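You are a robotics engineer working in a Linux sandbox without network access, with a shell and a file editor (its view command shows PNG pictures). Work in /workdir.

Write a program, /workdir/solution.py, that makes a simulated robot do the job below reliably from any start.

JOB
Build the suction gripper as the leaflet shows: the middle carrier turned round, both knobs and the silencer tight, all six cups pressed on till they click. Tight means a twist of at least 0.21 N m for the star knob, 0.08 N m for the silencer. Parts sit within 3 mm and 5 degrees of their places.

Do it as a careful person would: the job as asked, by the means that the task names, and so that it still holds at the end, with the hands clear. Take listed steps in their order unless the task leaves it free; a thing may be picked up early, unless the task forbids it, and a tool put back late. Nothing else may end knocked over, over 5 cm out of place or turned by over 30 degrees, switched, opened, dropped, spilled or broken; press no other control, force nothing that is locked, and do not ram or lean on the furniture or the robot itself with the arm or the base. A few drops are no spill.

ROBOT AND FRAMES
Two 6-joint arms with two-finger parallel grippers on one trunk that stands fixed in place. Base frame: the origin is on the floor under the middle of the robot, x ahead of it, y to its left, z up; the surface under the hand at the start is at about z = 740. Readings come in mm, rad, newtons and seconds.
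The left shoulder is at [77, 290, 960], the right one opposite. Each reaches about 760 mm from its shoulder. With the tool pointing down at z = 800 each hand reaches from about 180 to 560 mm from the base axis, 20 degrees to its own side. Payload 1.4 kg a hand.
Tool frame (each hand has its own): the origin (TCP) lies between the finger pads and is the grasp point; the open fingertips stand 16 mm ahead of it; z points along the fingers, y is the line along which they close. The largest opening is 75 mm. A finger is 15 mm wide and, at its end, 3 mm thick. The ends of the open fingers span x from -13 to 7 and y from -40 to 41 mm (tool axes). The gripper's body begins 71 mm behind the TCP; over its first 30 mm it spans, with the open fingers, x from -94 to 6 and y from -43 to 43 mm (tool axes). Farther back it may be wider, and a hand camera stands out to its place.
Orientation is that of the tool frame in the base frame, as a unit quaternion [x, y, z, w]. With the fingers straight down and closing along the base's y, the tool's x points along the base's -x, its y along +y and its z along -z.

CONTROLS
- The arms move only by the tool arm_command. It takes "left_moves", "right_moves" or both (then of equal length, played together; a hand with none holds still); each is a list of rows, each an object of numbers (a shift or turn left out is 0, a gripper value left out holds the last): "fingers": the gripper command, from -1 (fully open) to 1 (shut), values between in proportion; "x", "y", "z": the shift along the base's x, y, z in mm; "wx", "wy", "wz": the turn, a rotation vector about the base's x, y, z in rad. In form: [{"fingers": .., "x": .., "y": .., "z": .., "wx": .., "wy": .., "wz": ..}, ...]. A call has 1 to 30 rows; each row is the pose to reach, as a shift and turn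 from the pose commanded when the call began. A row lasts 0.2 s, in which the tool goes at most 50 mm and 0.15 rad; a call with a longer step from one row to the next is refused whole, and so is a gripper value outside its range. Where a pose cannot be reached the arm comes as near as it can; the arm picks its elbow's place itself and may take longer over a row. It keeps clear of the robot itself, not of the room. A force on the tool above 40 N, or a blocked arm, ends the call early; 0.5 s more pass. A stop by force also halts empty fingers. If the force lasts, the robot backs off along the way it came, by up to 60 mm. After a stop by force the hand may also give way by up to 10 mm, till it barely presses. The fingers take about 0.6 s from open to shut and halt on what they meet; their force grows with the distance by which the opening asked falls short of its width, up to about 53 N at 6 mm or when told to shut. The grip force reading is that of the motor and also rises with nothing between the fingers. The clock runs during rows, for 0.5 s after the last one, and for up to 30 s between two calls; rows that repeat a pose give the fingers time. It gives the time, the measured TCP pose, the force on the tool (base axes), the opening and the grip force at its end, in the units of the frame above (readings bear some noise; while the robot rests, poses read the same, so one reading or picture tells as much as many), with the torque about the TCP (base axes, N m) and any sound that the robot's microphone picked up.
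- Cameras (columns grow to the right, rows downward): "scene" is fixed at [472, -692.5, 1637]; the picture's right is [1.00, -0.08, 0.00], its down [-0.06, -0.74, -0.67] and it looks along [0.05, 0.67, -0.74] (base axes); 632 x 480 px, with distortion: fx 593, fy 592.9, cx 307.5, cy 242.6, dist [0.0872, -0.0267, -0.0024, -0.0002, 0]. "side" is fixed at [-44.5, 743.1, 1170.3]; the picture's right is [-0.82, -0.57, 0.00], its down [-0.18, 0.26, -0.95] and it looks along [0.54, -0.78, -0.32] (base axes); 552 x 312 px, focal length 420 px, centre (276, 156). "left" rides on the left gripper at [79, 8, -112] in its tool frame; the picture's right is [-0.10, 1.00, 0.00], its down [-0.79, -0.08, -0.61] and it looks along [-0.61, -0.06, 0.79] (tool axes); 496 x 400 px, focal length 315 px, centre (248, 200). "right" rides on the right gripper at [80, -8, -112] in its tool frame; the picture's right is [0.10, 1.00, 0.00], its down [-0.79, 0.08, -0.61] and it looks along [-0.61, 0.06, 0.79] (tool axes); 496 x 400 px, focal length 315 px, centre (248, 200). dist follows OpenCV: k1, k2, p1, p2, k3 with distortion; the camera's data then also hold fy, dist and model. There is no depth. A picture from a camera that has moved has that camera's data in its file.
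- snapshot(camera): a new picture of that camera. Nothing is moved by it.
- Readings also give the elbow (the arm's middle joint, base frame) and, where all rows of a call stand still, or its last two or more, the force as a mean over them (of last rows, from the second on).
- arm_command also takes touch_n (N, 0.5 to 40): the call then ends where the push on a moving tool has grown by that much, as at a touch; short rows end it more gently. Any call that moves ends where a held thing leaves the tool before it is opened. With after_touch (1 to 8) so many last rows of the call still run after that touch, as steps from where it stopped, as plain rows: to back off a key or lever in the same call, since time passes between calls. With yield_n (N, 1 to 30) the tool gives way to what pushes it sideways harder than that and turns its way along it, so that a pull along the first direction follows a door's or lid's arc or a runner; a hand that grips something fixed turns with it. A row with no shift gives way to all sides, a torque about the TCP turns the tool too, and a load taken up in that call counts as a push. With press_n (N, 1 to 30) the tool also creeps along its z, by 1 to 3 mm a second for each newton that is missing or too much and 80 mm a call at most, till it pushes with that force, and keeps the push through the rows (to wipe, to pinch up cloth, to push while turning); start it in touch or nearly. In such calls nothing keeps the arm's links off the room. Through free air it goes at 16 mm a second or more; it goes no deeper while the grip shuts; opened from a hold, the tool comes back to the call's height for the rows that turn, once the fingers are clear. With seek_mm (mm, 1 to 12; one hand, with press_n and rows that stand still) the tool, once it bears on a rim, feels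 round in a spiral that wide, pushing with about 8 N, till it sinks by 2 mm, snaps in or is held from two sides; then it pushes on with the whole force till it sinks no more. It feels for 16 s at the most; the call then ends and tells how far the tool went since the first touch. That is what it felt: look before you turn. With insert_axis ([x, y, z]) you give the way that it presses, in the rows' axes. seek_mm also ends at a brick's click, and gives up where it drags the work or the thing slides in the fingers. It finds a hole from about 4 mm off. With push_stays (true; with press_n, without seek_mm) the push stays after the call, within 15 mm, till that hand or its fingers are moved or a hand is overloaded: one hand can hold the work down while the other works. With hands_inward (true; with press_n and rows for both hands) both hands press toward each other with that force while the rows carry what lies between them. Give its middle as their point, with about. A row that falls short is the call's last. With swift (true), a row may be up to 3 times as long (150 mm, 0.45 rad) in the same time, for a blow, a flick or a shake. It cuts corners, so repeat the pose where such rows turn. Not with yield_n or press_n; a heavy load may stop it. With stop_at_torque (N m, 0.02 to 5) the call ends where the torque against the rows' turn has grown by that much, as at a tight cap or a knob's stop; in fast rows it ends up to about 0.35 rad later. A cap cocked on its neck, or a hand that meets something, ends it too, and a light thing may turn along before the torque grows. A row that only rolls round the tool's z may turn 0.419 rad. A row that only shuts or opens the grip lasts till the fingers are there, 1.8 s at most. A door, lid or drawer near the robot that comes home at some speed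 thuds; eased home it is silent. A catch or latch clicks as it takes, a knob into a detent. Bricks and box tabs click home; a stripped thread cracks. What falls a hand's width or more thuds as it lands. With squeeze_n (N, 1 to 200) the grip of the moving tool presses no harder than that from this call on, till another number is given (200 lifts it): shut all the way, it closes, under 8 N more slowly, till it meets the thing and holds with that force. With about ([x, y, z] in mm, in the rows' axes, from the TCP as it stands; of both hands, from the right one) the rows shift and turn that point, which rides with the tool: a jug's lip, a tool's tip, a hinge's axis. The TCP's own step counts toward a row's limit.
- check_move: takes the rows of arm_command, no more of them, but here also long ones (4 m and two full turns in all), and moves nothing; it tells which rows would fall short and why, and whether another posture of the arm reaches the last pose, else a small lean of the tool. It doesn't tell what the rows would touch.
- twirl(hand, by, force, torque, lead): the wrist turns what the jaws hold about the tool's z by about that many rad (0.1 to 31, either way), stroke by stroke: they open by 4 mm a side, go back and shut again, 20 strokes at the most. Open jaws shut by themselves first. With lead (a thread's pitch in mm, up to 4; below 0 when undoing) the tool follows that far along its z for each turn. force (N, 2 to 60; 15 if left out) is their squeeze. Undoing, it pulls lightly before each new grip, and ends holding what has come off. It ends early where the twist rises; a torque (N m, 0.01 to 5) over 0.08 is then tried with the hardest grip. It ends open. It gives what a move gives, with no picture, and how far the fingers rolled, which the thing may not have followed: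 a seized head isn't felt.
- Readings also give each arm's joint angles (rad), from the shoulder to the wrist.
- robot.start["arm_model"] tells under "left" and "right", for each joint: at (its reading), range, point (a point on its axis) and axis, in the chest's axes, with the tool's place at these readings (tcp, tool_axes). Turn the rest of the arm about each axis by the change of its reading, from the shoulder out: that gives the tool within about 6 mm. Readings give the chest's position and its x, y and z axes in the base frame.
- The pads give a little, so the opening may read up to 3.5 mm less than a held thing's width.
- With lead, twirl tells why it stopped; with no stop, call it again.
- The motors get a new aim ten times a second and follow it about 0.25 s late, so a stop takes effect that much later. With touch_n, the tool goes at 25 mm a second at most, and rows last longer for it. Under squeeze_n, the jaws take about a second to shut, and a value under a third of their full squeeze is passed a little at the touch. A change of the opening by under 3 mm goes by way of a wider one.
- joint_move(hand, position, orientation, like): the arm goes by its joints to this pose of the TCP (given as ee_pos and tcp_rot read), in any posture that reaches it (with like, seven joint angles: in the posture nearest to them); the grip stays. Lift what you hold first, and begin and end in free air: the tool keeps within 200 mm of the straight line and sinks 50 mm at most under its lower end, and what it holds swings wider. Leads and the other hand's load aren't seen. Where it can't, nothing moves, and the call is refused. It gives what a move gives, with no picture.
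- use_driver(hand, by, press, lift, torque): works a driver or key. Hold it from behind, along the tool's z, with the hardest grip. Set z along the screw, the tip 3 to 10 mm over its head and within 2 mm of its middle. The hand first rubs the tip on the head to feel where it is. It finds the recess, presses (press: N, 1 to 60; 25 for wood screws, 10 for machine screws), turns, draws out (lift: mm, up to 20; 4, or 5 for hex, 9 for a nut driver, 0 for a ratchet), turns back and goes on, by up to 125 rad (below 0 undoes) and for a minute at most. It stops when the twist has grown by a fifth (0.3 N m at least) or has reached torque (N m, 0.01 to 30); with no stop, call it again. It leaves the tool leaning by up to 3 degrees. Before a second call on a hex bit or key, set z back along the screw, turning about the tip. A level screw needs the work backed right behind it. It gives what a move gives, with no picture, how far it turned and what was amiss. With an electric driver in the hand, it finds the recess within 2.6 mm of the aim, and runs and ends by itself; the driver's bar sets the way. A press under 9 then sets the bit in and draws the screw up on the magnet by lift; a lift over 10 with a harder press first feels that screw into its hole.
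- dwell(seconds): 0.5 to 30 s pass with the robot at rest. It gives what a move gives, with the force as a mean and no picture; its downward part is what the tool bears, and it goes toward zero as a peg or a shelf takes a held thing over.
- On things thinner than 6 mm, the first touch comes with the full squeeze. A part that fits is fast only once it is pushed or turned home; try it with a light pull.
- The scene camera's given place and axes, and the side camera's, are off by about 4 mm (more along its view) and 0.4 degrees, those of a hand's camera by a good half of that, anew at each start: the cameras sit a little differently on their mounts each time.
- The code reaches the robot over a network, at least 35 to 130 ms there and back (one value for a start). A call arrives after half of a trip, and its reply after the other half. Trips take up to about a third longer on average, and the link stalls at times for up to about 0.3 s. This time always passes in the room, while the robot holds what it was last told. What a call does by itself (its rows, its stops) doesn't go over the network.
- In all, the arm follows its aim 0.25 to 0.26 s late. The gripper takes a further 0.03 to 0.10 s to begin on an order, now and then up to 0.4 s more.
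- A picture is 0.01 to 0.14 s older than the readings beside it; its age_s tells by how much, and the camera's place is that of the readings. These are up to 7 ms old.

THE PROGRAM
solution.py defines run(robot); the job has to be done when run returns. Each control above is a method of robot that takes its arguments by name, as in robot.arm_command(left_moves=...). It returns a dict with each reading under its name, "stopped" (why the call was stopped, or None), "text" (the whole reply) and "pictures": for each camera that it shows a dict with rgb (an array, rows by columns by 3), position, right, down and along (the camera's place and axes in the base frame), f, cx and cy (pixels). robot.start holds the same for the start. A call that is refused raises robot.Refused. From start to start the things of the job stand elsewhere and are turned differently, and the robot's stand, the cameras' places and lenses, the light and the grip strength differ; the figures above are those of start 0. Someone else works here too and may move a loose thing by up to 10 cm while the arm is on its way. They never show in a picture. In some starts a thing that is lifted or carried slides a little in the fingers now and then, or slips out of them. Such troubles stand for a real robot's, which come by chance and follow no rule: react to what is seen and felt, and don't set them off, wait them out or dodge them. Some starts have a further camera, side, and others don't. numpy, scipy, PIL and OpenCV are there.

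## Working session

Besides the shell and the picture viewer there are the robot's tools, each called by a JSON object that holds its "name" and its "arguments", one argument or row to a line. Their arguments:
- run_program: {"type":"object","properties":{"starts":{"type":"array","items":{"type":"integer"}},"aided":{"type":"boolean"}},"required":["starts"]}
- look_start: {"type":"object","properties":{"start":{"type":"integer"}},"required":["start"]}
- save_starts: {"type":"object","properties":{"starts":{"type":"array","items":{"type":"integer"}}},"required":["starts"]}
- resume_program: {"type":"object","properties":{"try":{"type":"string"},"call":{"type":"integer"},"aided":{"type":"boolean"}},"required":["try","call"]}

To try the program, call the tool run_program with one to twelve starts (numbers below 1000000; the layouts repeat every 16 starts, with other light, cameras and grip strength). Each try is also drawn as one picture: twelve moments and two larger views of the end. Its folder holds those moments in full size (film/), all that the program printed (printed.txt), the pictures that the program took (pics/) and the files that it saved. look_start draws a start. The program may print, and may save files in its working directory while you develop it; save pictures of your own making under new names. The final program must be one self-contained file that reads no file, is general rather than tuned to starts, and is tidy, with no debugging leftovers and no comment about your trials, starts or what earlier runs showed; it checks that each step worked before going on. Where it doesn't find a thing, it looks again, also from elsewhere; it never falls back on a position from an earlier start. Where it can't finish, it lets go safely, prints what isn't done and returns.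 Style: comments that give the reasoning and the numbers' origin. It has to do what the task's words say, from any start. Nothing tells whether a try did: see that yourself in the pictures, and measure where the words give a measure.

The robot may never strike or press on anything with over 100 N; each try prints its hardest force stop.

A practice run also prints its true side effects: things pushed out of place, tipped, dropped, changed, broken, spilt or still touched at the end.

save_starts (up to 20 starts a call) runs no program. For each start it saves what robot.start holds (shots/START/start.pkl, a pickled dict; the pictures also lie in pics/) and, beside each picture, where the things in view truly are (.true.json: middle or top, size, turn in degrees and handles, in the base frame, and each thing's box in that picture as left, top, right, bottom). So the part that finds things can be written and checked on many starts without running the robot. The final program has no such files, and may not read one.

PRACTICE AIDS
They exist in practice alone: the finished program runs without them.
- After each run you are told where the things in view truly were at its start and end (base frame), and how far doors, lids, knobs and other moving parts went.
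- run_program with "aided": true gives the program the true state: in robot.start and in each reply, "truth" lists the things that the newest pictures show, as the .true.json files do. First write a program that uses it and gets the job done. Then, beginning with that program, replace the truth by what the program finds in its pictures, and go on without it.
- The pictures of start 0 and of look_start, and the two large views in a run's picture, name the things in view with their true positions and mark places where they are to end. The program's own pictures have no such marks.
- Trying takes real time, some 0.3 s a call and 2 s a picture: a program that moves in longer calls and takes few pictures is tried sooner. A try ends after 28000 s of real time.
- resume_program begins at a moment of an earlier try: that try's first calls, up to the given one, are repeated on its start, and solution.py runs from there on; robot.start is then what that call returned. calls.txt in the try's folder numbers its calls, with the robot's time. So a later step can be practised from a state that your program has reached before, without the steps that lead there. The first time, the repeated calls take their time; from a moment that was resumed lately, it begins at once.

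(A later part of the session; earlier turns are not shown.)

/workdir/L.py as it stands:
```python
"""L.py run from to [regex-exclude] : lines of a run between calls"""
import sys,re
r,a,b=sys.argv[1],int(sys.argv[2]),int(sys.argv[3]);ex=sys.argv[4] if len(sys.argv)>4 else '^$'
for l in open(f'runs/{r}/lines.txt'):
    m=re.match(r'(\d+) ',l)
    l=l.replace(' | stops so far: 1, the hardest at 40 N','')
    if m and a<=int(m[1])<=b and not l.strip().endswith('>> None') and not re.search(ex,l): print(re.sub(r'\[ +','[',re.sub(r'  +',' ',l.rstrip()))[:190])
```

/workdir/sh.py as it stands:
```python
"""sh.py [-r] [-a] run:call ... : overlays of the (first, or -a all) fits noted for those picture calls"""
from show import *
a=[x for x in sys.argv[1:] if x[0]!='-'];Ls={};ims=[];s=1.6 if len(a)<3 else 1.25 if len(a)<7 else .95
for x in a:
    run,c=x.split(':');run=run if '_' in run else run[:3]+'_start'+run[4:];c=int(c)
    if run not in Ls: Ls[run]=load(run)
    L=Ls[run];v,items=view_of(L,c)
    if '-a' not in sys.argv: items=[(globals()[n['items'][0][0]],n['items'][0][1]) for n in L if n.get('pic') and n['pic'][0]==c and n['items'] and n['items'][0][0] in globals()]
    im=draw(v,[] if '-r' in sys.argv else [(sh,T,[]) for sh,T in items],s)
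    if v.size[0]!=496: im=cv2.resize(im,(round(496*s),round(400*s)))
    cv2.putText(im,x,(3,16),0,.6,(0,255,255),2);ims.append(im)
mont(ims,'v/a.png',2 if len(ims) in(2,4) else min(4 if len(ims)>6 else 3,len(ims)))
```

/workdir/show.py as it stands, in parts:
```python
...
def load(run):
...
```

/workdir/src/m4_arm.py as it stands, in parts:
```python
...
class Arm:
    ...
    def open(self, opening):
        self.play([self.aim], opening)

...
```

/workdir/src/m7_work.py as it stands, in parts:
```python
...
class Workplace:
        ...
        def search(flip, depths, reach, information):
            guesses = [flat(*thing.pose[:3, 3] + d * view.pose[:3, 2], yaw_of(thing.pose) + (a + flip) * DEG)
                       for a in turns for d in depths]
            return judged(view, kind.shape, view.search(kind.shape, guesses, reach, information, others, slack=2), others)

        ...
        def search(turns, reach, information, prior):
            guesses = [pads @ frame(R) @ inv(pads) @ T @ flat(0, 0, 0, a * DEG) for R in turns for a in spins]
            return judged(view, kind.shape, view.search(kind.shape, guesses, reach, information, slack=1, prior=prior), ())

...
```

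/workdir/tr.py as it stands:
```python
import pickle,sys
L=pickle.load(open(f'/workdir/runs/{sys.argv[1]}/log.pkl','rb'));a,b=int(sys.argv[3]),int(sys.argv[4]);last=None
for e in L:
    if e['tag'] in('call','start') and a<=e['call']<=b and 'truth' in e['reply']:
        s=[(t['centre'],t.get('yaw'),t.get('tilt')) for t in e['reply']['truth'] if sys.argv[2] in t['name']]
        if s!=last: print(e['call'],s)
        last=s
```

View /workdir/v/a.png

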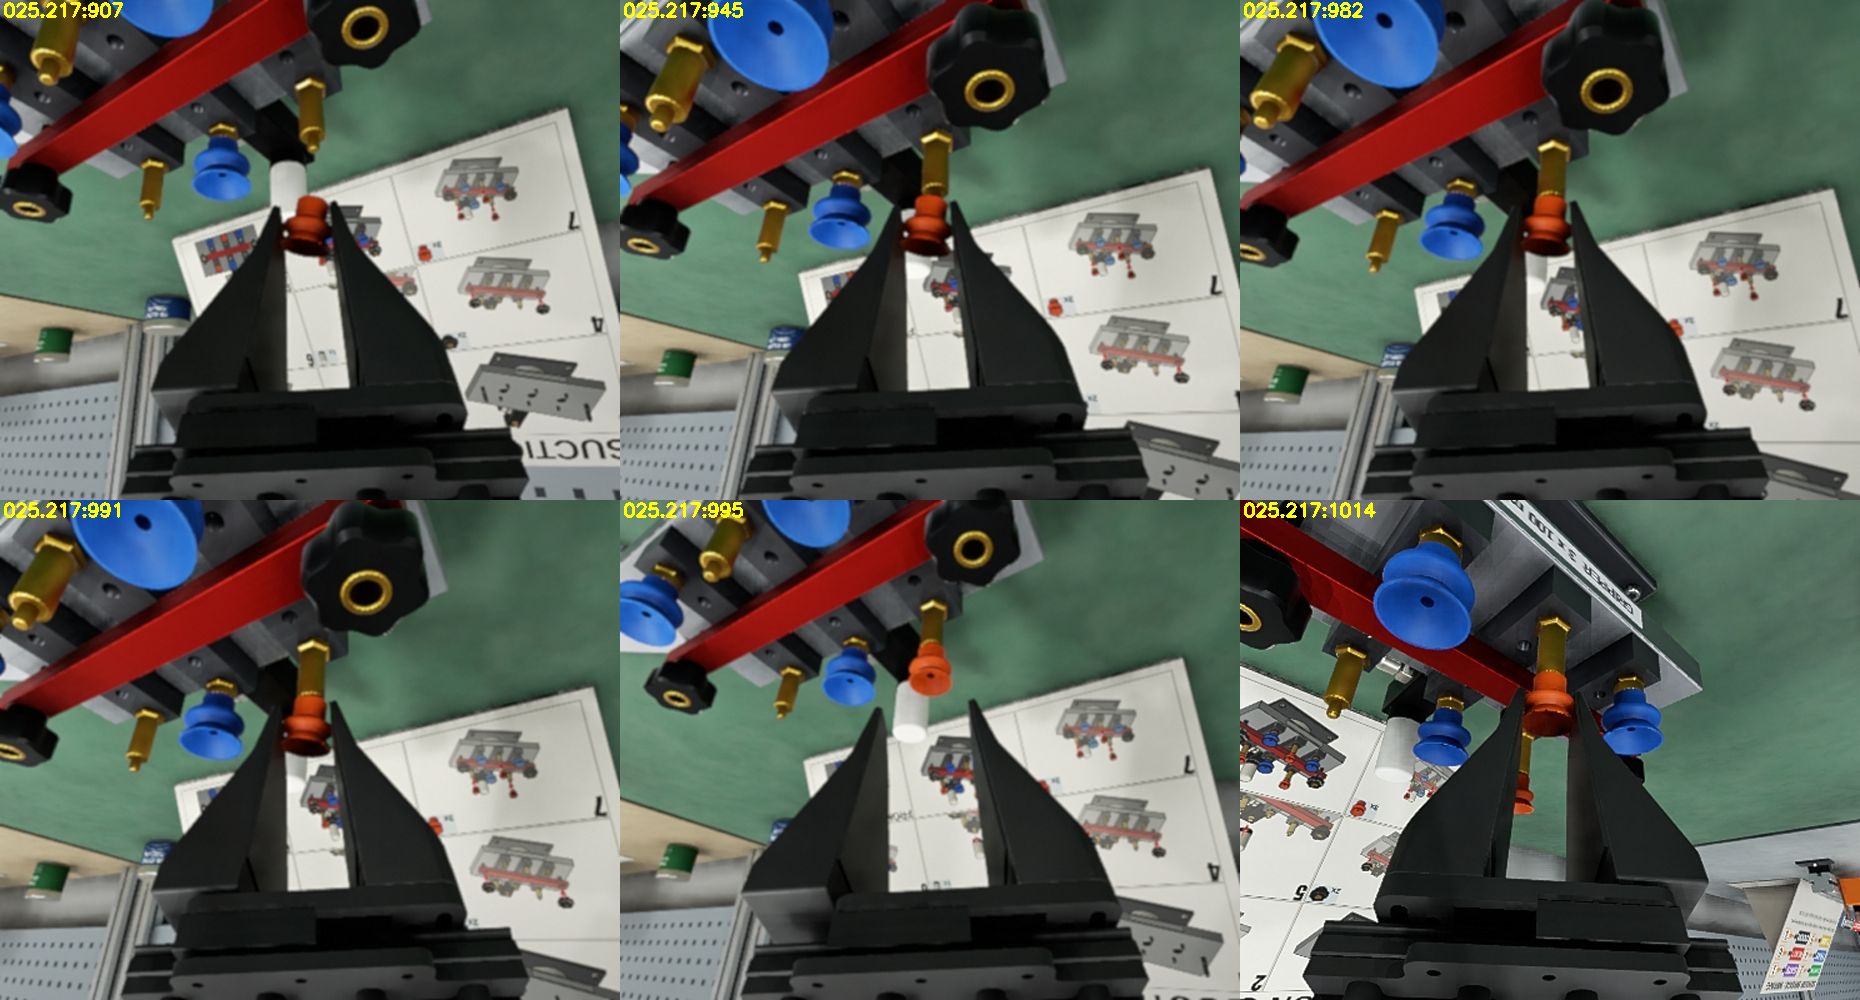

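```bash
cd /workdir && python3 tr.py 025_start217 small 895 975 | cut -c1-48 | awk 'NR<16 || NR%4==0'; cat src/m7_work.py | sed -n 150,363p
```

```text
895 [([456.0, -140.0, 759.0], -121.0, 0), ([433.
903 [([457.0, -141.0, 760.0], -118.0, 13), ([436
904 [([455.0, -139.0, 781.0], -118.0, 13), ([434
906 [([535.0, 78.0, 886.0], -83.0, 13), ([434.0,
908 [([535.0, 81.0, 868.0], -84.0, 14), ([434.0,
910 [([539.0, 80.0, 868.0], -84.0, 14), ([434.0,
911 [([538.0, 81.0, 868.0], -84.0, 14), ([434.0,
912 [([536.0, 82.0, 868.0], -84.0, 14), ([434.0,
913 [([537.0, 81.0, 868.0], -84.0, 14), ([434.0,
914 [([536.0, 81.0, 861.0], -84.0, 15), ([434.0,
915 [([537.0, 81.0, 861.0], -84.0, 14), ([434.0,
916 [([537.0, 80.0, 861.0], -84.0, 14), ([434.0,
918 [([535.0, 80.0, 873.0], -84.0, 13), ([434.0,
919 [([535.0, 80.0, 866.0], -84.0, 12), ([434.0,
921 [([536.0, 82.0, 866.0], -84.0, 12), ([434.0,
922 [([539.0, 80.0, 867.0], -84.0, 12), ([434.0,
927 [([538.0, 80.0, 868.0], -84.0, 11), ([434.0,
933 [([537.0, 80.0, 875.0], -84.0, 11), ([434.0,
939 [([535.0, 81.0, 865.0], -83.0, 10), ([434.0,
944 [([535.0, 79.0, 861.0], -84.0, 9), ([434.0, 
950 [([537.0, 80.0, 866.0], -84.0, 9), ([434.0, 
956 [([538.0, 80.0, 861.0], -84.0, 11), ([434.0,
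963 [([535.0, 82.0, 862.0], -84.0, 11), ([434.0,
969 [([538.0, 81.0, 867.0], -84.0, 10), ([434.0,
973 [([542.0, 79.0, 867.0], -84.0, 9), ([434.0, 
            T = backed(frame(hand(arm.outward(at) + turn * DEG, lean * DEG), at), distance)
            camera = T @ arm.mount
            cost = arm.strain(T) + abs(turn) / 70 + abs(lean - 30) / 20 + distance / 30 + norm(at - arm.links.foot) / 200
            cost += arm.parked + sum(4 * np.exp(-(norm(camera[:3, 3] - eye) / 120) ** 2) for eye in self.visits)
            offers.append((cost + 20 * self.bench.hidden(thing, thing.pose, camera), (arm, T)))
        choice = cheapest(offers, lambda _, T: 0 if self.bench.room(T, 75, points, 12) >= 12 else np.inf)[1]
        if not choice:
            raise Setback('neither hand gets a view of the %s' % thing.kind.name)
        arm, T = choice
        self.visits = self.visits[-5:] + [(T @ arm.mount)[:3, 3]]
        self.travel(arm, T, 75)
        return arm

    def lose(self, thing):
        self.bench.forget(thing)
        raise Setback('the %s is not where it was' % thing.kind.name)

    def inspect(self, thing):
        """Tells whether a thing is there, and notes how it lies. From one side a lying cup can look like a standing one."""
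        views, others = [self.visit(thing).look() for _ in range(3)], self.bench.solids(thing)

        def fitted(view, way, at, yaws, reach, turn):
            guesses = [flat(*(at - rot(2, yaw) @ way.shape.middle)[:2], self.bench.level(at), yaw) for yaw in yaws]
            fit = view.search(way.shape, guesses, reach, trust((15, 15, 3), (.5, .5, turn)), others, slack=2, keep=6)
            return judged(view, way.shape, fit, others)

        offers = []
        for way, view in itertools.product(thing.kind.upright.ways, views):
            guess = Thing(way, fitted(view, way, thing.middle(), way.yaws(), 25., 15).pose)
            fits = [fitted(other, way, guess.middle(), [yaw_of(guess.pose)], 15., 3) for other in views]
            offers.append((np.mean([fit.score for fit in fits]), way, fits))
        score, way, fits = max(offers, key=lambda offer: offer[0])
        for view, fit in zip(views, fits):  #dev
            note('inspect', view, [(way.shape, fit)], at=apply(fit.pose, way.shape.middle), all=' '.join('%s:%.2f' % (way_name(w), max(o[0] for o in offers if o[1] is w)) for w in way.upright.ways))  #dev
        if score > .3:
            thing.kind, thing.pose, thing.doubtful = way, max(fits, key=lambda fit: fit.score).pose, False
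        return score > .3

    def sight(self, arm, thing, either_way):
        """Looks at a loose thing from close by and mends its pose. From afar a carrier's two ends look much alike."""
        view, kind, others = arm.look(), thing.kind, self.bench.solids(thing)
        turns = [0] if not kind.period else [-20, 0, 20] if kind.round else [-8, -4, 0, 4, 8]

        def search(flip, depths, reach, information):
            guesses = [flat(*thing.pose[:3, 3] + d * view.pose[:3, 2], yaw_of(thing.pose) + (a + flip) * DEG)
                       for a in turns for d in depths]
            return judged(view, kind.shape, view.search(kind.shape, guesses, reach, information, others, slack=2), others)

        flips = (0, 180) if either_way else (0,)
        fits = [search(flip, [0], 12., trust((8, 8, 2), (.4, .4, 15))) for flip in flips]
        if max(f.score for f in fits) < .5:     # far from the base, the arm's calibration may be off by 15 mm
            fits += [search(flip, [-12, 0, 12], 22., trust((15, 15, 6), (1, 1, 15))) for flip in flips]
        fit = max(fits, key=lambda f: f.score)
        note('sight', view, [(kind.shape, f) for f in sorted(fits, key=lambda f: -f.score)], gap=gap(fit.pose, thing.pose))  #dev
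        if fit.score < .3:
            self.lose(thing)
        thing.pose = fit.pose

    def in_hand(self, arm, view, slant=0., must=True):
        """Mends the pose of the load in the fingers. It can only have slid along the pads and turned between them,
        or, if they came at a slant, have stayed as it stood.

        One picture tells a small part's tilt badly, so the tilt at the grip stands unless another fits clearly better.
        """
        kind, tool = arm.load.kind, arm.pose()
        if not arm.holds(kind):
            raise Setback('the %s has slipped out of the fingers' % kind.name)
        T, across = tool @ arm.hold, tool[:3, 1]
        ahead = np.cross(across, T[:3, 2]) / norm(np.cross(across, T[:3, 2]))
        axes = np.c_[ahead, across, np.cross(ahead, across)]
        pads = frame(axes, apply(tool, PADS))
        spins, spin = ([-20, 0, 20], 20) if kind is KNOBS else ([0], 1)

        def search(turns, reach, information, prior):
            guesses = [pads @ frame(R) @ inv(pads) @ T @ flat(0, 0, 0, a * DEG) for R in turns for a in spins]
            return judged(view, kind.shape, view.search(kind.shape, guesses, reach, information, slack=1, prior=prior), ())

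        firm = search([np.eye(3)], 4., trust((2, .4, 2), (.7, .7, spin), axes), tool @ arm.gripped)
        turns = [rot(1, a * DEG) for a in (0, -6, 6, -14, 14)] + [rot(0, -a) for a in (slant / 2, slant) if a]
        slid = search(turns, 10., trust((5, .4, 5), (1 + abs(slant) / DEG, 8, spin), axes), T)
        fit = slid if slid.merit > 1.1 * firm.merit and slid.score > firm.score else firm
        note('in hand', view, [(kind.shape, fit), (kind.shape, firm if fit is slid else slid)], slid=fit is slid, gap=gap(fit.pose, T))  #dev
        if fit.score >= .2:
            arm.hold = inv(tool) @ fit.pose
            arm.gripped = arm.hold if fit is slid else arm.gripped
        elif must:
            raise Setback('the %s is not made out in the fingers' % kind.name)
        return fit.score >= .2

    def sight_base(self, arm, view):
        """The base's pose as this arm sees it now: what the calibration leaves over is in it."""
        shape, base, others = self.bench.assembly, self.bench.base, self.bench.solids(states=('mounted',))[1:]
        if arm.load:
            others.append((arm.load.shape, arm.pose() @ arm.hold))
        # The plate's rim has several edges side by side, so a fine search and a wide one may end on different ones.
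        guesses = [moved(base, d * view.pose[:3, 2]) for d in (-5, 0, 5)]
        fit = max(view.search(shape, [base], 6., trust(3, .5), others, slack=1),
                  view.search(shape, guesses, 15., trust(5, .7), others, prior=base), key=lambda f: f.merit)
        note('base', view, [(shape, fit)], gap=gap(fit.pose, base))  #dev
        if fit.share < .35:
            raise Setback('the base is not seen well')
        return fit.pose

    # -------- taking and leaving

    def pick(self, arm, thing, grasp):
        """Takes the thing, unless a closer look shows that this grasp will not do."""
        kind, T = thing.kind, thing.pose @ grasp.closing
        self.travel(arm, backed(T, HOVER), kind.opening)
        either_way = kind is CARRIERS
        for distance in (CLOSE, 0):
            before, planned = thing.pose, T
            if either_way and not distance or self.bench.hidden(thing, before, arm.pose() @ arm.mount) < .4:
                self.sight(arm, thing, either_way)
                either_way = False
            T = moved(T, thing.pose[:3, 3] - before[:3, 3]) if kind.round else thing.pose @ grasp.closing
            if (norm(gap(T, planned)[3:]) > 20 * DEG
                    or arm.strain(T) + self.bench.crowding(T, kind.opening, self.bench.points(thing)) == np.inf):
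                return False
            arm.go(backed(T, distance))
        arm.settle(T, 2.5)
        if norm(gap(arm.pose(), T)[:3]) > 8:
            arm.go(backed(T, HOVER), free=False)
            return False
        # The pads centre and square the part; only the hand's miss in their own plane stays in the hold.
        miss = inv(T) @ arm.pose()
        note('taking', miss=gap(arm.pose(), T))  #dev
        arm.grip(kind)
        arm.load, thing.state = thing, 'held'
        arm.hold = arm.gripped = inv(grasp.holding @ frame(rot(1, np.arcsin(miss[0, 2])), miss[:3, 3] * [1, 0, 1]))
        arm.go(moved(arm.pose(), UP * 25), step=6.)
        self.in_hand(arm, arm.look(), grasp.side)
        return True

    def let_go(self, arm, kind):
        """Opens the fingers and draws them back. With any pressure left, the hand would dip as it opens."""
        arm.relax()
        arm.open(kind.opening)
        arm.load = None
        arm.go(backed(arm.pose(), 45), step=8.)

    def put_down(self, arm, spot, righted=False):
        """Brings the load to a pose on the mat and lets it go. A part that may not stand well there gets a look later."""
        thing, kind = arm.load, arm.load.kind
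        if kind.round and not righted:
            spot = spot @ flat(0, 0, 0, -heading_of(inv(arm.hold)))
        self.travel(arm, moved(leaving(kind, arm.hold, spot), UP * (TABLE + 25)))
        seen = self.in_hand(arm, arm.look(), must=False)
        arm.go(moved(leaving(kind, arm.hold, spot), UP * (TABLE - 4)), step=5., free=False)
        note('down', miss=gap(arm.pose() @ arm.hold, spot))  #dev
        left = arm.pose() @ arm.hold
        thing.doubtful = kind is not kind.upright or not seen or left[2, 2] < np.cos(12 * DEG)
        if righted:
            thing.kind, left = kind.upright, left @ kind.inner
        thing.pose, thing.state = flat(*left[:2, 3], TABLE, yaw_of(left)), 'loose'
        self.let_go(arm, kind)

    def draw_in(self, bar):
        """Draws in a bar that lies across and too far off: hooking from straight ahead reaches 30 mm farther than gripping."""
        choice = self.planner.hooking(bar)
        if choice:
            (arm, T, pull), before = choice, bar.pose
            self.travel(arm, backed(T, HOVER), 0)
            self.sight(arm, bar, False)
            T = moved(T, bar.pose[:3, 3] - before[:3, 3])
            arm.go(T)
            arm.go(moved(T, pull - 6 * UP), step=5., free=False)     # the slanting fingers tend to ride up
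            arm.go(backed(moved(arm.pose(), -pull / 10), 45))

    def take(self, things, purpose):
        """Gets one of the things into a hand, in a grip that serves the purpose."""
        name = things[0].kind.name
        for _ in range(6):
            plan = self.planner.plan(things, purpose) or self.planner.clearing(things)
            if not plan:
                if things[0].kind.upright is BARS:
                    self.draw_in(things[0])
                raise Setback('no %s is within reach' % name)
            arm, thing, grasp, spot = plan
            note('plan', side=arm.side, at=thing.pose[:2, 3], lean=grasp.lean / DEG, tilt=np.arcsin(grasp.closing[2, 1]) / DEG, along=grasp.along, spot=spot is not None and spot[:2, 3])  #dev
            self.planner.tried.append((arm, thing.pose @ grasp.closing))
            if self.pick(arm, thing, grasp):
                if spot is None:
                    return arm
                self.put_down(arm, spot)
                self.planner.tried.pop()
        raise Setback('the %s cannot be brought into a good grip' % name)

    def set_up(self, thing):
        """Looks at how a thing lies, and turns it till it stands on its feet."""
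        for _ in range(6):
            if thing.doubtful and not self.inspect(thing):
                self.lose(thing)
            kind = thing.kind
            if kind is kind.upright:
                return
            righting = functools.partial(self.planner.righting, kind)
            arm = self.take([thing], righting)
            spot = righting(arm, arm.hold, self.bench.points())[1]
            if spot is None:
                raise Setback('the fallen %s is held badly' % kind.name)
            self.put_down(arm, spot, righted=True)
        raise Setback('the %s does not get back on its feet' % thing.kind.name)

    def round_up(self, kind):
        """The loose parts of a kind, after any that has been lost is found again and stands."""
        bench = self.bench
        if bench.lacks(kind):
            self.recover(kind)
        if not bench.loose(kind):
            raise Setback('no %s is to be seen' % kind.name)
        for thing in bench.loose(kind):
            self.set_up(thing)
        return bench.loose(kind)
```

```bash
cd /workdir && cat > g1.py <<'E'
import re,glob,numpy as np,collections
H=collections.defaultdict(list);W=collections.defaultdict(list)
for f in sorted(glob.glob('runs/02[2-5]_*/lines.txt')):
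    step='';
    for l in open(f):
        m=re.search(r'== fit the \w+ (\w+) cup',l)
        if '== ' in l and 'above' not in l: step=m[1] if m else ''
        if step and ' gauge ' in l: H[step].append((float(re.search(r'height=(\S+)',l)[1]),f[5:17],l.split()[0]))
        if step and ' grip ' in l: W[step].append((float(re.search(r'width=(\S+)',l)[1]),float(re.search(r'force=(\S+)',l)[1]),f[5:17],l.split()[0]))
for k in H:
    h=sorted(H[k]);print(k,len(h),np.percentile([x[0] for x in h],[0,5,50,95,100]).round(2),h[-4:])
    w=sorted(W[k]);print(len(w),np.percentile([x[0] for x in w],[0,5,25,50,75,95,100]).round(2),w[-6:])
E
python3 g1.py; cat > g2.py <<'E'
import pickle,glob,re,collections
C=collections.Counter()
for f in sorted(glob.glob('runs/025_*/log.pkl')):
    L=pickle.load(open(f,'rb'))
    for e in L:
        if e['tag']=='call':
            t=e['reply'].get('text','')
            for m in re.findall(r'heard:[^\n|]*',t): C[e['name'],m]+=1
print(C)
E
timeout 500 python3 g2.py; cat src/z_dev.py | sed -n 1,60p
```

```text
large 36 [-0.48 -0.38 -0.09  0.26  0.54] [(0.15, '025_start218', '865'), (0.21, '025_start213', '849'), (0.4, '025_start207', '904'), (0.54, '025_start212', '877')]
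36 [25.2 25.3 25.5 25.5 25.7 26.  26.2] [(25.8, 50.8, '025_start213', '832'), (25.8, 51.0, '025_start201', '758'), (25.8, 57.9, '025_start214', '787'), (26.0, 50.3, '025_start201', '736'), (26.0, 58.3, '025_start209', '799'), (26.2, 53.0, '025_start208', '724')]
small 36 [-0.58 -0.29  0.11  0.38  1.34] [(0.29, '025_start213', '901'), (0.31, '025_start212', '928'), (0.58, '025_start207', '959'), (1.34, '025_start217', '995')]
37 [17.2  17.28 17.4  17.5  17.6  17.72 18.6 ] [(17.7, 50.7, '025_start213', '942'), (17.7, 51.1, '025_start213', '907'), (17.7, 51.2, '025_start201', '816'), (17.7, 53.0, '025_start208', '832'), (17.8, 51.0, '025_start213', '858'), (18.6, 51.9, '025_start217', '903')]
Counter({('arm_command', 'heard: snap'): 71})


# ---------------------------------------------------------------- dev harness
import pickle, base64, time, traceback
np.set_printoptions(precision=1, suppress=True, linewidth=200)
LOG, CALLS, T0 = [], [0], time.time()
RESUME, LEFT = None, [0]
def way_name(k): return 'up' if k is k.upright else 'F%d' % FALLEN.index(k)
def as_fit(t):
    f = Fit(t.pose); f.score = t.score; return f
def shape_name(s):
    for i, k in enumerate(FALLEN):
        if k.shape is s: return 'F%d' % i
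    return next((k for k, v in globals().items() if v is s), 'ASSEMBLY%d' % len(s.solids) if len(s.solids) > 20 else None)
def note(tag, view=None, items=(), quiet=False, **data):
    e = dict(tag=tag, call=CALLS[0], **data)
    if view is not None:
        e.update(pic=view.call, pose=view.pose, cover=[(shape_name(s) or LAST_OPENING[0], T) for s, T in view.cover],
                 items=[(shape_name(s), f.pose, f.share, f.hits, f.score) for s, f in items])
    LOG.append(e)
    if not quiet:
        def show(k, v):
            if isinstance(v, np.ndarray) and v.shape == (6,) and k in ('gap', 'miss', 'off'): return str(v * [1, 1, 1, 57.3, 57.3, 57.3])
            return '%.2f' % v if isinstance(v, float) else str(np.array(v) if isinstance(v, list) else v)
        LINES.append('%d %s %s %s' % (CALLS[0], tag, ' '.join('(%.2f %d %.2f)' % (f.share, f.hits, f.score) for _, f in items), ' '.join(k + '=' + show(k, v) for k, v in data.items())))
LINES, LAST_OPENING = [], [75]
_init = View.__init__
def _view_init(self, picture, *a, **k):
    _init(self, picture, *a, **k); self.call = picture.get('call')
View.__init__ = _view_init
class Spy:
    def __init__(self, robot):
        self.robot, self.Refused, self.start = robot, robot.Refused, dict(robot.start)
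        if RESUME: self.start.update(RESUME['start'])
        LOG.append(dict(tag='start', call=0, reply={k: v for k, v in self.start.items() if k != 'pictures'}))
    def __getattr__(self, name):
        def call(**kw):
            CALLS[0] += 1
            o = getattr(self.robot, name)(**kw)
            for c, p in o.get('pictures', {}).items():
                p['call'] = (CALLS[0], c)
            for s in ('left', 'right'):
                if s + '_moves' in kw: LAST_OPENING[0] = o[s + '_gripper_width']
            r = dict(o); r['pictures'] = {c: {k: (cv2.imencode('.png', v)[1] if k == 'rgb' else v) for k, v in p.items()} for c, p in o.get('pictures', {}).items()}
            LOG.append(dict(tag='call', call=CALLS[0], name=name, kw=kw, reply=r))
            extra = [l for l in o.get('text', '').split('\n') if l and not l.startswith(('left_', 'right_', 'chest', 'clock')) and 'allow a turn' not in l and 'stops so far' not in l]
            if name != 'snapshot' and name != 'check_move' and (extra or o.get('stopped')): LINES.append('%d   >> %s | %s' % (CALLS[0], o.get('stopped'), ' | '.join(extra)))
            return o
        return call
def checkpoint(job, tag, left=None):
    if left is not None: LEFT[0] = left
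    th = job.bench.things
    def plain(o, skip): return {k: v for k, v in vars(o).items() if k not in skip}
    state = dict(start={k: job.robot.start[k] for k in ('arm_model', 'chest position')}, base=job.bench.base, leaflet=job.bench.leaflet, call=CALLS[0], left=LEFT[0],
                 pegs=job.bench.pegs, upset=[KINDS.index(k) for k in job.bench.upset], things=[((KINDS + FALLEN).index(t.kind), plain(t, ('kind', 'shape'))) for t in th],
                 slots=[th.index(s.thing) if s.thing else None for s in job.slots],
                 arms=[(plain(a, ('robot', 'links', 'load', 'reply')), th.index(a.load) if a.load else None) for a in job.arms])
    LOG.append(dict(tag='checkpoint', name=tag, call=CALLS[0], state=pickle.dumps(state)))
    LINES.append('%d == %s  (%.0f s, clock %.0f)' % (CALLS[0], tag, time.time() - T0, max(a.reply['clock'] for a in job.arms)))
def restored(robot):
```

```bash
cd /workdir && python3 L.py 025_start216 125 260 "base \(" | head -90; python3 tr.py 025_start216 bar 125 260 | awk 'NR<12 || NR%3==0' | head -50
```

```text
127 dipped miss=[-0.5 0.6 -5.5 0.2 0.2 -0. ]
128 lowered miss=[-0.3 0.3 -0.6 0. -0.1 0.1]
130 in hand (0.67 296 0.60) (0.68 299 0.61) slid=False gap=[-1.9 0.1 0.4 0. 0.7 -0. ]
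130 off off=[-1.9 -0. 0.4 -0. 0.7 -0.1] height=0.42
134 gauge (0.77 333 0.72) gap=[-1. 0. 0.6 -0. 0.3 -0. ] height=0.64
134 == fit the clamp bar (411 s, clock 263)
134 plan direct=1.41 take=[1. inf] final=0.41
134 plan side=left at=[581.8 222.4] lean=20.00 tilt=7.00 along=0 spot=False
136 sight (0.97 373 0.97) gap=[1.9 -0.1 -0.6 0.3 -0.4 -0.2]
138 sight (0.88 297 0.86) gap=[-0.8 7.8 0.8 0. 0.5 -0.2]
141 taking miss=[0.1 -0.6 1.7 0. 0.4 -0.2]
142 grip width=17.20 force=60.10
144 in hand (0.77 229 0.74) (0.77 228 0.75) slid=False gap=[0.2 -3.1 0.8 -0.9 0.5 0.1]
145 == above clamp bar (432 s, clock 287)
146 in hand (0.76 227 0.73) (0.77 232 0.74) slid=False gap=[0. 0.5 0.4 0.3 -0.1 -0. ]
146 off off=[-1.2 4.7 38.9 0.6 0.2 0.7] height=38.87
148 in hand (0.77 230 0.74) (0.77 233 0.74) slid=False gap=[0. -0. -0. 0. 0. 0.]
148 off off=[1.9 0.8 34.4 -0.3 -0.7 -0.1] height=34.41
155 dipped miss=[0.5 -1.9 0.4 -0.7 -0. -0.4]
155 lowered miss=[0.5 -1.9 25.3 -0.7 -0. -0.4]
157 in hand (0.75 223 0.74) (0.75 223 0.74) slid=False gap=[-0.1 -1.3 -0.1 -0.2 0.1 0. ]
157 off off=[0.7 -3.7 26.3 -0.9 -0.1 -0.4] height=26.32
160 in hand (0.79 232 0.76) (0.78 230 0.75) slid=False gap=[0. 0.1 0.1 0.1 -0. 0. ]
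160 off off=[0.7 -0.9 29.5 -0.3 -0.6 -0.3] height=29.50
163 dipped miss=[0.7 -1.4 0.3 -0.2 -0.5 -0. ]
163 lowered miss=[0.7 -1.4 25.2 -0.2 -0.5 -0. ]
165 in hand (0.78 230 0.75) (0.77 230 0.75) slid=False gap=[-0. -0.1 0. -0.1 0. 0. ]
165 off off=[1.6 -1.3 27.6 -0.4 -0.7 -0. ] height=27.62
168 in hand (0.76 225 0.73) (0.76 225 0.73) slid=False gap=[-0. -0. -0.1 -0.1 0. 0. ]
168 off off=[-0. 0.1 27.8 -0.2 -0.3 0. ] height=27.81
177 dipped miss=[1. -1.4 0.4 -0.5 -0.3 -0.1]
177 lowered miss=[1. -1.4 25.3 -0.5 -0.3 -0.1]
179 in hand (0.76 225 0.74) (0.76 227 0.74) slid=False gap=[0. -0.1 -0. -0. 0. 0. ]
179 off off=[1.1 -1.9 26.8 -0.5 -0.3 0. ] height=26.81
182 in hand (0.76 226 0.74) (0.76 227 0.73) slid=False gap=[-0. -0.1 -0.1 -0. -0. 0. ]
182 off off=[0.4 -0.3 29. -0.2 -0.3 0.1] height=29.03
183 dipped miss=[0.6 -1.2 0.5 -0.2 -0. 0.1]
183 lowered miss=[0.6 -1.2 25.4 -0.2 -0. 0.1]
185 in hand (0.75 223 0.73) (0.75 223 0.73) slid=False gap=[0. 0.1 0.1 -0.1 0. -0. ]
185 off off=[1. -0.8 27.9 -0.3 -0. 0.1] height=27.89
188 in hand (0.76 225 0.73) (0.76 226 0.73) slid=False gap=[0. 0.2 0.2 0. -0. 0. ]
188 off off=[0.2 0.3 30.2 -0.3 -0.3 0.1] height=30.25
191 dipped miss=[1.5 -1.6 0. -0.6 -0.3 0.2]
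191 lowered miss=[1.5 -1.6 24.9 -0.6 -0.3 0.2]
193 in hand (0.77 232 0.75) (0.77 229 0.75) slid=False gap=[-0. -0.1 0. -0. 0.1 -0. ]
193 off off=[1.8 -2. 26.7 -0.7 -0.3 0. ] height=26.73
196 in hand (0.74 219 0.70) (0.73 219 0.70) slid=False gap=[-0. 0.1 -0.1 -0.1 -0. 0. ]
196 off off=[0.7 0.7 28.7 -0.1 -0.2 0.2] height=28.74
205 dipped miss=[1.1 -1.3 0. -0.7 -0.3 0.1]
205 lowered miss=[1.1 -1.3 24.9 -0.7 -0.3 0.1]
207 in hand (0.75 223 0.73) (0.75 222 0.73) slid=False gap=[0. -0.1 0. 0. -0. 0. ]
207 off off=[1.8 -2.1 26.5 -0.7 -0.6 0. ] height=26.54
210 in hand (0.73 219 0.71) (0.74 221 0.72) slid=False gap=[-0. 0.2 -0.1 -0. -0.1 0. ]
210 off off=[0.6 0. 29.3 -0.2 -0.4 0.1] height=29.34
216 dipped miss=[1.2 -1.8 -0.2 -0.7 -0.2 0.1]
216 lowered miss=[1.2 -1.8 24.7 -0.7 -0.2 0.1]
218 in hand (0.75 224 0.73) (0.74 220 0.72) slid=False gap=[0. -0.2 0.2 -0.1 0.1 -0. ]
218 off off=[2.1 -2.2 26.3 -0.9 -0.3 0.2] height=26.29
221 in hand (0.76 227 0.74) (0.76 226 0.73) slid=False gap=[0. 0. -0. -0. -0.1 0. ]
221 off off=[0.3 0.6 31. -0.4 -0.5 0.3] height=30.98
225 dipped miss=[2.4 -3.3 1.9 -1.2 -0.4 0.2]
225 lowered miss=[2.4 -3.3 26.8 -1.2 -0.4 0.2]
227 in hand (0.73 216 0.71) (0.73 215 0.71) slid=False gap=[-0.1 0.1 -0.9 0.9 0. 0. ]
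227 off off=[2.9 -4. 26.8 -0.5 -0.6 0. ] height=26.84
228 SETBACK why=the clamp bar does not go on
231 in hand (0.80 240 0.70) (0.82 274 0.76) slid=False gap=[1. 1.1 0.5 0.2 0. -0. ]
232 down miss=[-0.9 1.6 2.1 -0.1 0.3 0.2]
237 survey clamp bar (0.00 0 0.93)
237 survey large suction cup (0.00 0 0.70) (0.00 0 0.69) (0.00 0 0.68)
237 survey small suction cup (0.00 0 0.56) (0.00 0 0.52) (0.00 0 0.50)
237 survey star knob (0.00 0 0.67) (0.00 0 0.67)
237 survey silencer (0.00 0 0.58)
237 plan direct=0.41 take=[0. 0.] final=0.41
237 plan side=left at=[366.5 75.2] lean=20.00 tilt=0.00 along=0 spot=False
239 sight (0.94 267 0.90) gap=[-1.5 0.9 3.1 0.2 0.1 -0.4]
241 sight (0.90 433 0.86) gap=[0.9 1.7 -0.8 -0.3 -0.6 0.2]
242 taking miss=[-0.7 0.1 -0.6 0. 0.1 -0. ]
243 grip width=17.40 force=60.00
245 in hand (0.92 274 0.81) (0.92 274 0.81) slid=False gap=[0.9 1.5 1.2 0.4 -0.5 0. ]
247 == above clamp bar (667 s, clock 453)
248 in hand (0.93 274 0.92) (0.93 275 0.92) slid=False gap=[-0.4 0. -1.4 0.7 0.1 -0.1]
248 off off=[-4. 1.1 36. 1.2 1.5 -0.1] height=36.01
250 in hand (0.91 268 0.90) (0.90 266 0.89) slid=False gap=[0. -0. -0. 0. 0. 0.]
250 off off=[0.5 -0.8 31.1 -0.2 -0.4 0. ] height=31.12
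256 dipped miss=[-1.1 0.6 -8. 0.2 0.6 -0.2]
257 lowered miss=[-1.2 -0.6 -1.4 -0.1 0.1 0.1]
259 in hand (0.86 255 0.81) (0.85 253 0.79) slid=False gap=[0. 0.1 0.2 -0.1 0. 0. ]
259 off off=[-0.2 0.8 0.1 -0.2 0.1 0.3] height=0.13
125 [([580.0, 228.0, 746.0], -88.0, 0)]
142 [([580.0, 227.0, 747.0], -88.0, 4)]
143 [([574.0, 228.0, 761.0], -88.0, 3)]
145 [([499.0, 26.0, 859.0], -90.0, 3)]
146 [([498.0, 26.0, 859.0], -90.0, 3)]
147 [([501.0, 22.0, 855.0], -90.0, 2)]
149 [([500.0, 23.0, 851.0], -90.0, 2)]
150 [([501.0, 21.0, 852.0], -90.0, 2)]
151 [([502.0, 20.0, 853.0], -90.0, 2)]
152 [([500.0, 21.0, 853.0], -90.0, 2)]
153 [([502.0, 20.0, 853.0], -90.0, 1)]
154 [([501.0, 20.0, 853.0], -90.0, 2)]
159 [([500.0, 22.0, 850.0], -90.0, 1)]
163 [([501.0, 22.0, 848.0], -90.0, 1)]
170 [([500.0, 23.0, 849.0], -90.0, 1)]
173 [([498.0, 24.0, 849.0], -90.0, 2)]
177 [([501.0, 21.0, 848.0], -90.0, 1)]
183 [([501.0, 22.0, 848.0], -90.0, 1)]
187 [([500.0, 23.0, 851.0], -90.0, 1)]
194 [([502.0, 23.0, 858.0], -90.0, 1)]
199 [([500.0, 22.0, 850.0], -90.0, 1)]
202 [([502.0, 21.0, 851.0], -90.0, 0)]
205 [([501.0, 21.0, 848.0], -90.0, 1)]
209 [([500.0, 23.0, 850.0], -90.0, 1)]
214 [([500.0, 23.0, 852.0], -90.0, 1)]
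219 [([501.0, 23.0, 859.0], -90.0, 1)]
225 [([503.0, 19.0, 848.0], -90.0, 1)]
230 [([363.0, 80.0, 771.0], -126.0, 0)]
243 [([363.0, 81.0, 746.0], -126.0, 0)]
247 [([496.0, 31.0, 858.0], 90.0, 2)]
252 [([502.0, 30.0, 853.0], 90.0, 1)]
256 [([500.0, 31.0, 840.0], 90.0, 0)]
```

```bash
cd /workdir && cat src/m5_bench.py | sed -n 1,70p
```

```text
# ---------------------------------------------------------------- the bench, and ways to take a thing from it

PADS = np.array([0, 0, 8.])     # the middle of the finger pads in the tool frame
HOVER, CLOSE = 70., 22.         # how far back from a grasp the hand stops to look


def backed(T, distance):
    return moved(T, -distance * T[:3, 2])


def body_height(T):
    """The height of the lowest point of the hand, its fingers apart."""
    corners = gripper(75)[1].corners
    return apply(T, corners[corners[:, 2] < -60])[:, 2].min()


def leaving(kind, hold, pose=np.eye(4)):
    """The tool pose that lays a held part down in this pose, turned about the pads where the hand would hit the mat."""
    corners = np.vstack([apply(hold, kind.shape.corners), gripper(round(kind.width))[1].corners])
    poses = [(abs(a), grounded(pose @ inv(hold) @ frame(rot(1, a * DEG), PADS) @ frame(p=-PADS), corners)) for a in range(-90, 91, 5)]
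    return min(poses, key=lambda way: way[0] + 50 * max(0, 8 - body_height(way[1])))[1]


class Grasp:
    """The tool's pose in a part's frame: while the fingers close, and once the part has settled against the pads."""

    def __init__(self, kind, heading, lean, side=0., along=0.):
        self.heading, self.lean, self.side, self.along = heading, lean, side, along
        # Only a bar that is held 25 mm short of its middle shows its near hole to the camera.
        point = rot(2, heading) @ [along - 25 * (kind.upright is BARS), 0, kind.grip]
        # A round part has no front, and the pads turn a star till each meets two lobes: it is held as at heading 0.
        self.closing, self.holding = (frame(R, point - R @ PADS)
                                      for R in (hand(heading, lean, side), hand(0 if kind.round else heading, lean)))
        # A lean near 20 degrees sets the wedge-shaped fingers upright and keeps the camera high.
        self.cost = ((lean / DEG - 20) / 20) ** 2 + (side / DEG / 7) ** 2 + abs(along) / 8


@functools.cache
def grasps(kind):
    bar = kind.upright is BARS
    headings = np.arange(0, 360, 180 if not kind.round else 10 if kind.period else 20) * DEG
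    leans = np.arange(-30, 50, 5) * DEG
    # Tilted to the side by more than 14 degrees, the upper finger would pass over the flat bar.
    sides = (np.arange(-20, 21, 10) if kind.round else np.arange(-14, 15, 7) if bar else np.arange(-28, 29, 7)) * DEG
    alongs = [0, -20, 25, -45, 50, 75, 95] if bar else [0, -12, 12] if kind is CARRIERS else [0]
    return sorted((Grasp(kind, *way) for way in itertools.product(headings, leans, sides, alongs)), key=lambda g: g.cost)


class Bench:
    """What stands where, and how much room that leaves the hand."""

    def __init__(self):
        self.base, self.leaflet, self.assembly, self.things = None, None, BASE, []
        self.pegs = []          # where cups have been seen standing: that much of the peg board is known
        self.upset = set()      # the kinds of which a part has been lost, and so may have fallen over

    def loose(self, kind=None):
        return [t for t in self.things if t.state == 'loose' and kind in (None, t.kind.upright)]

    def lacks(self, kind):
        return sum(t.kind.upright is kind for t in self.things) < kind.count

    def forget(self, thing):
        self.things.remove(thing)
        self.upset.add(thing.kind.upright)

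    def join(self, slot):
        shape = FITTED_BAR if slot.kind is BARS else slot.kind.shape
```

```bash
cd /workdir && python3 sh.py 025.216:136 025.216:138 025.216:144 025.216:148 025.216:231 025.216:250
```

```text
(no output)
```

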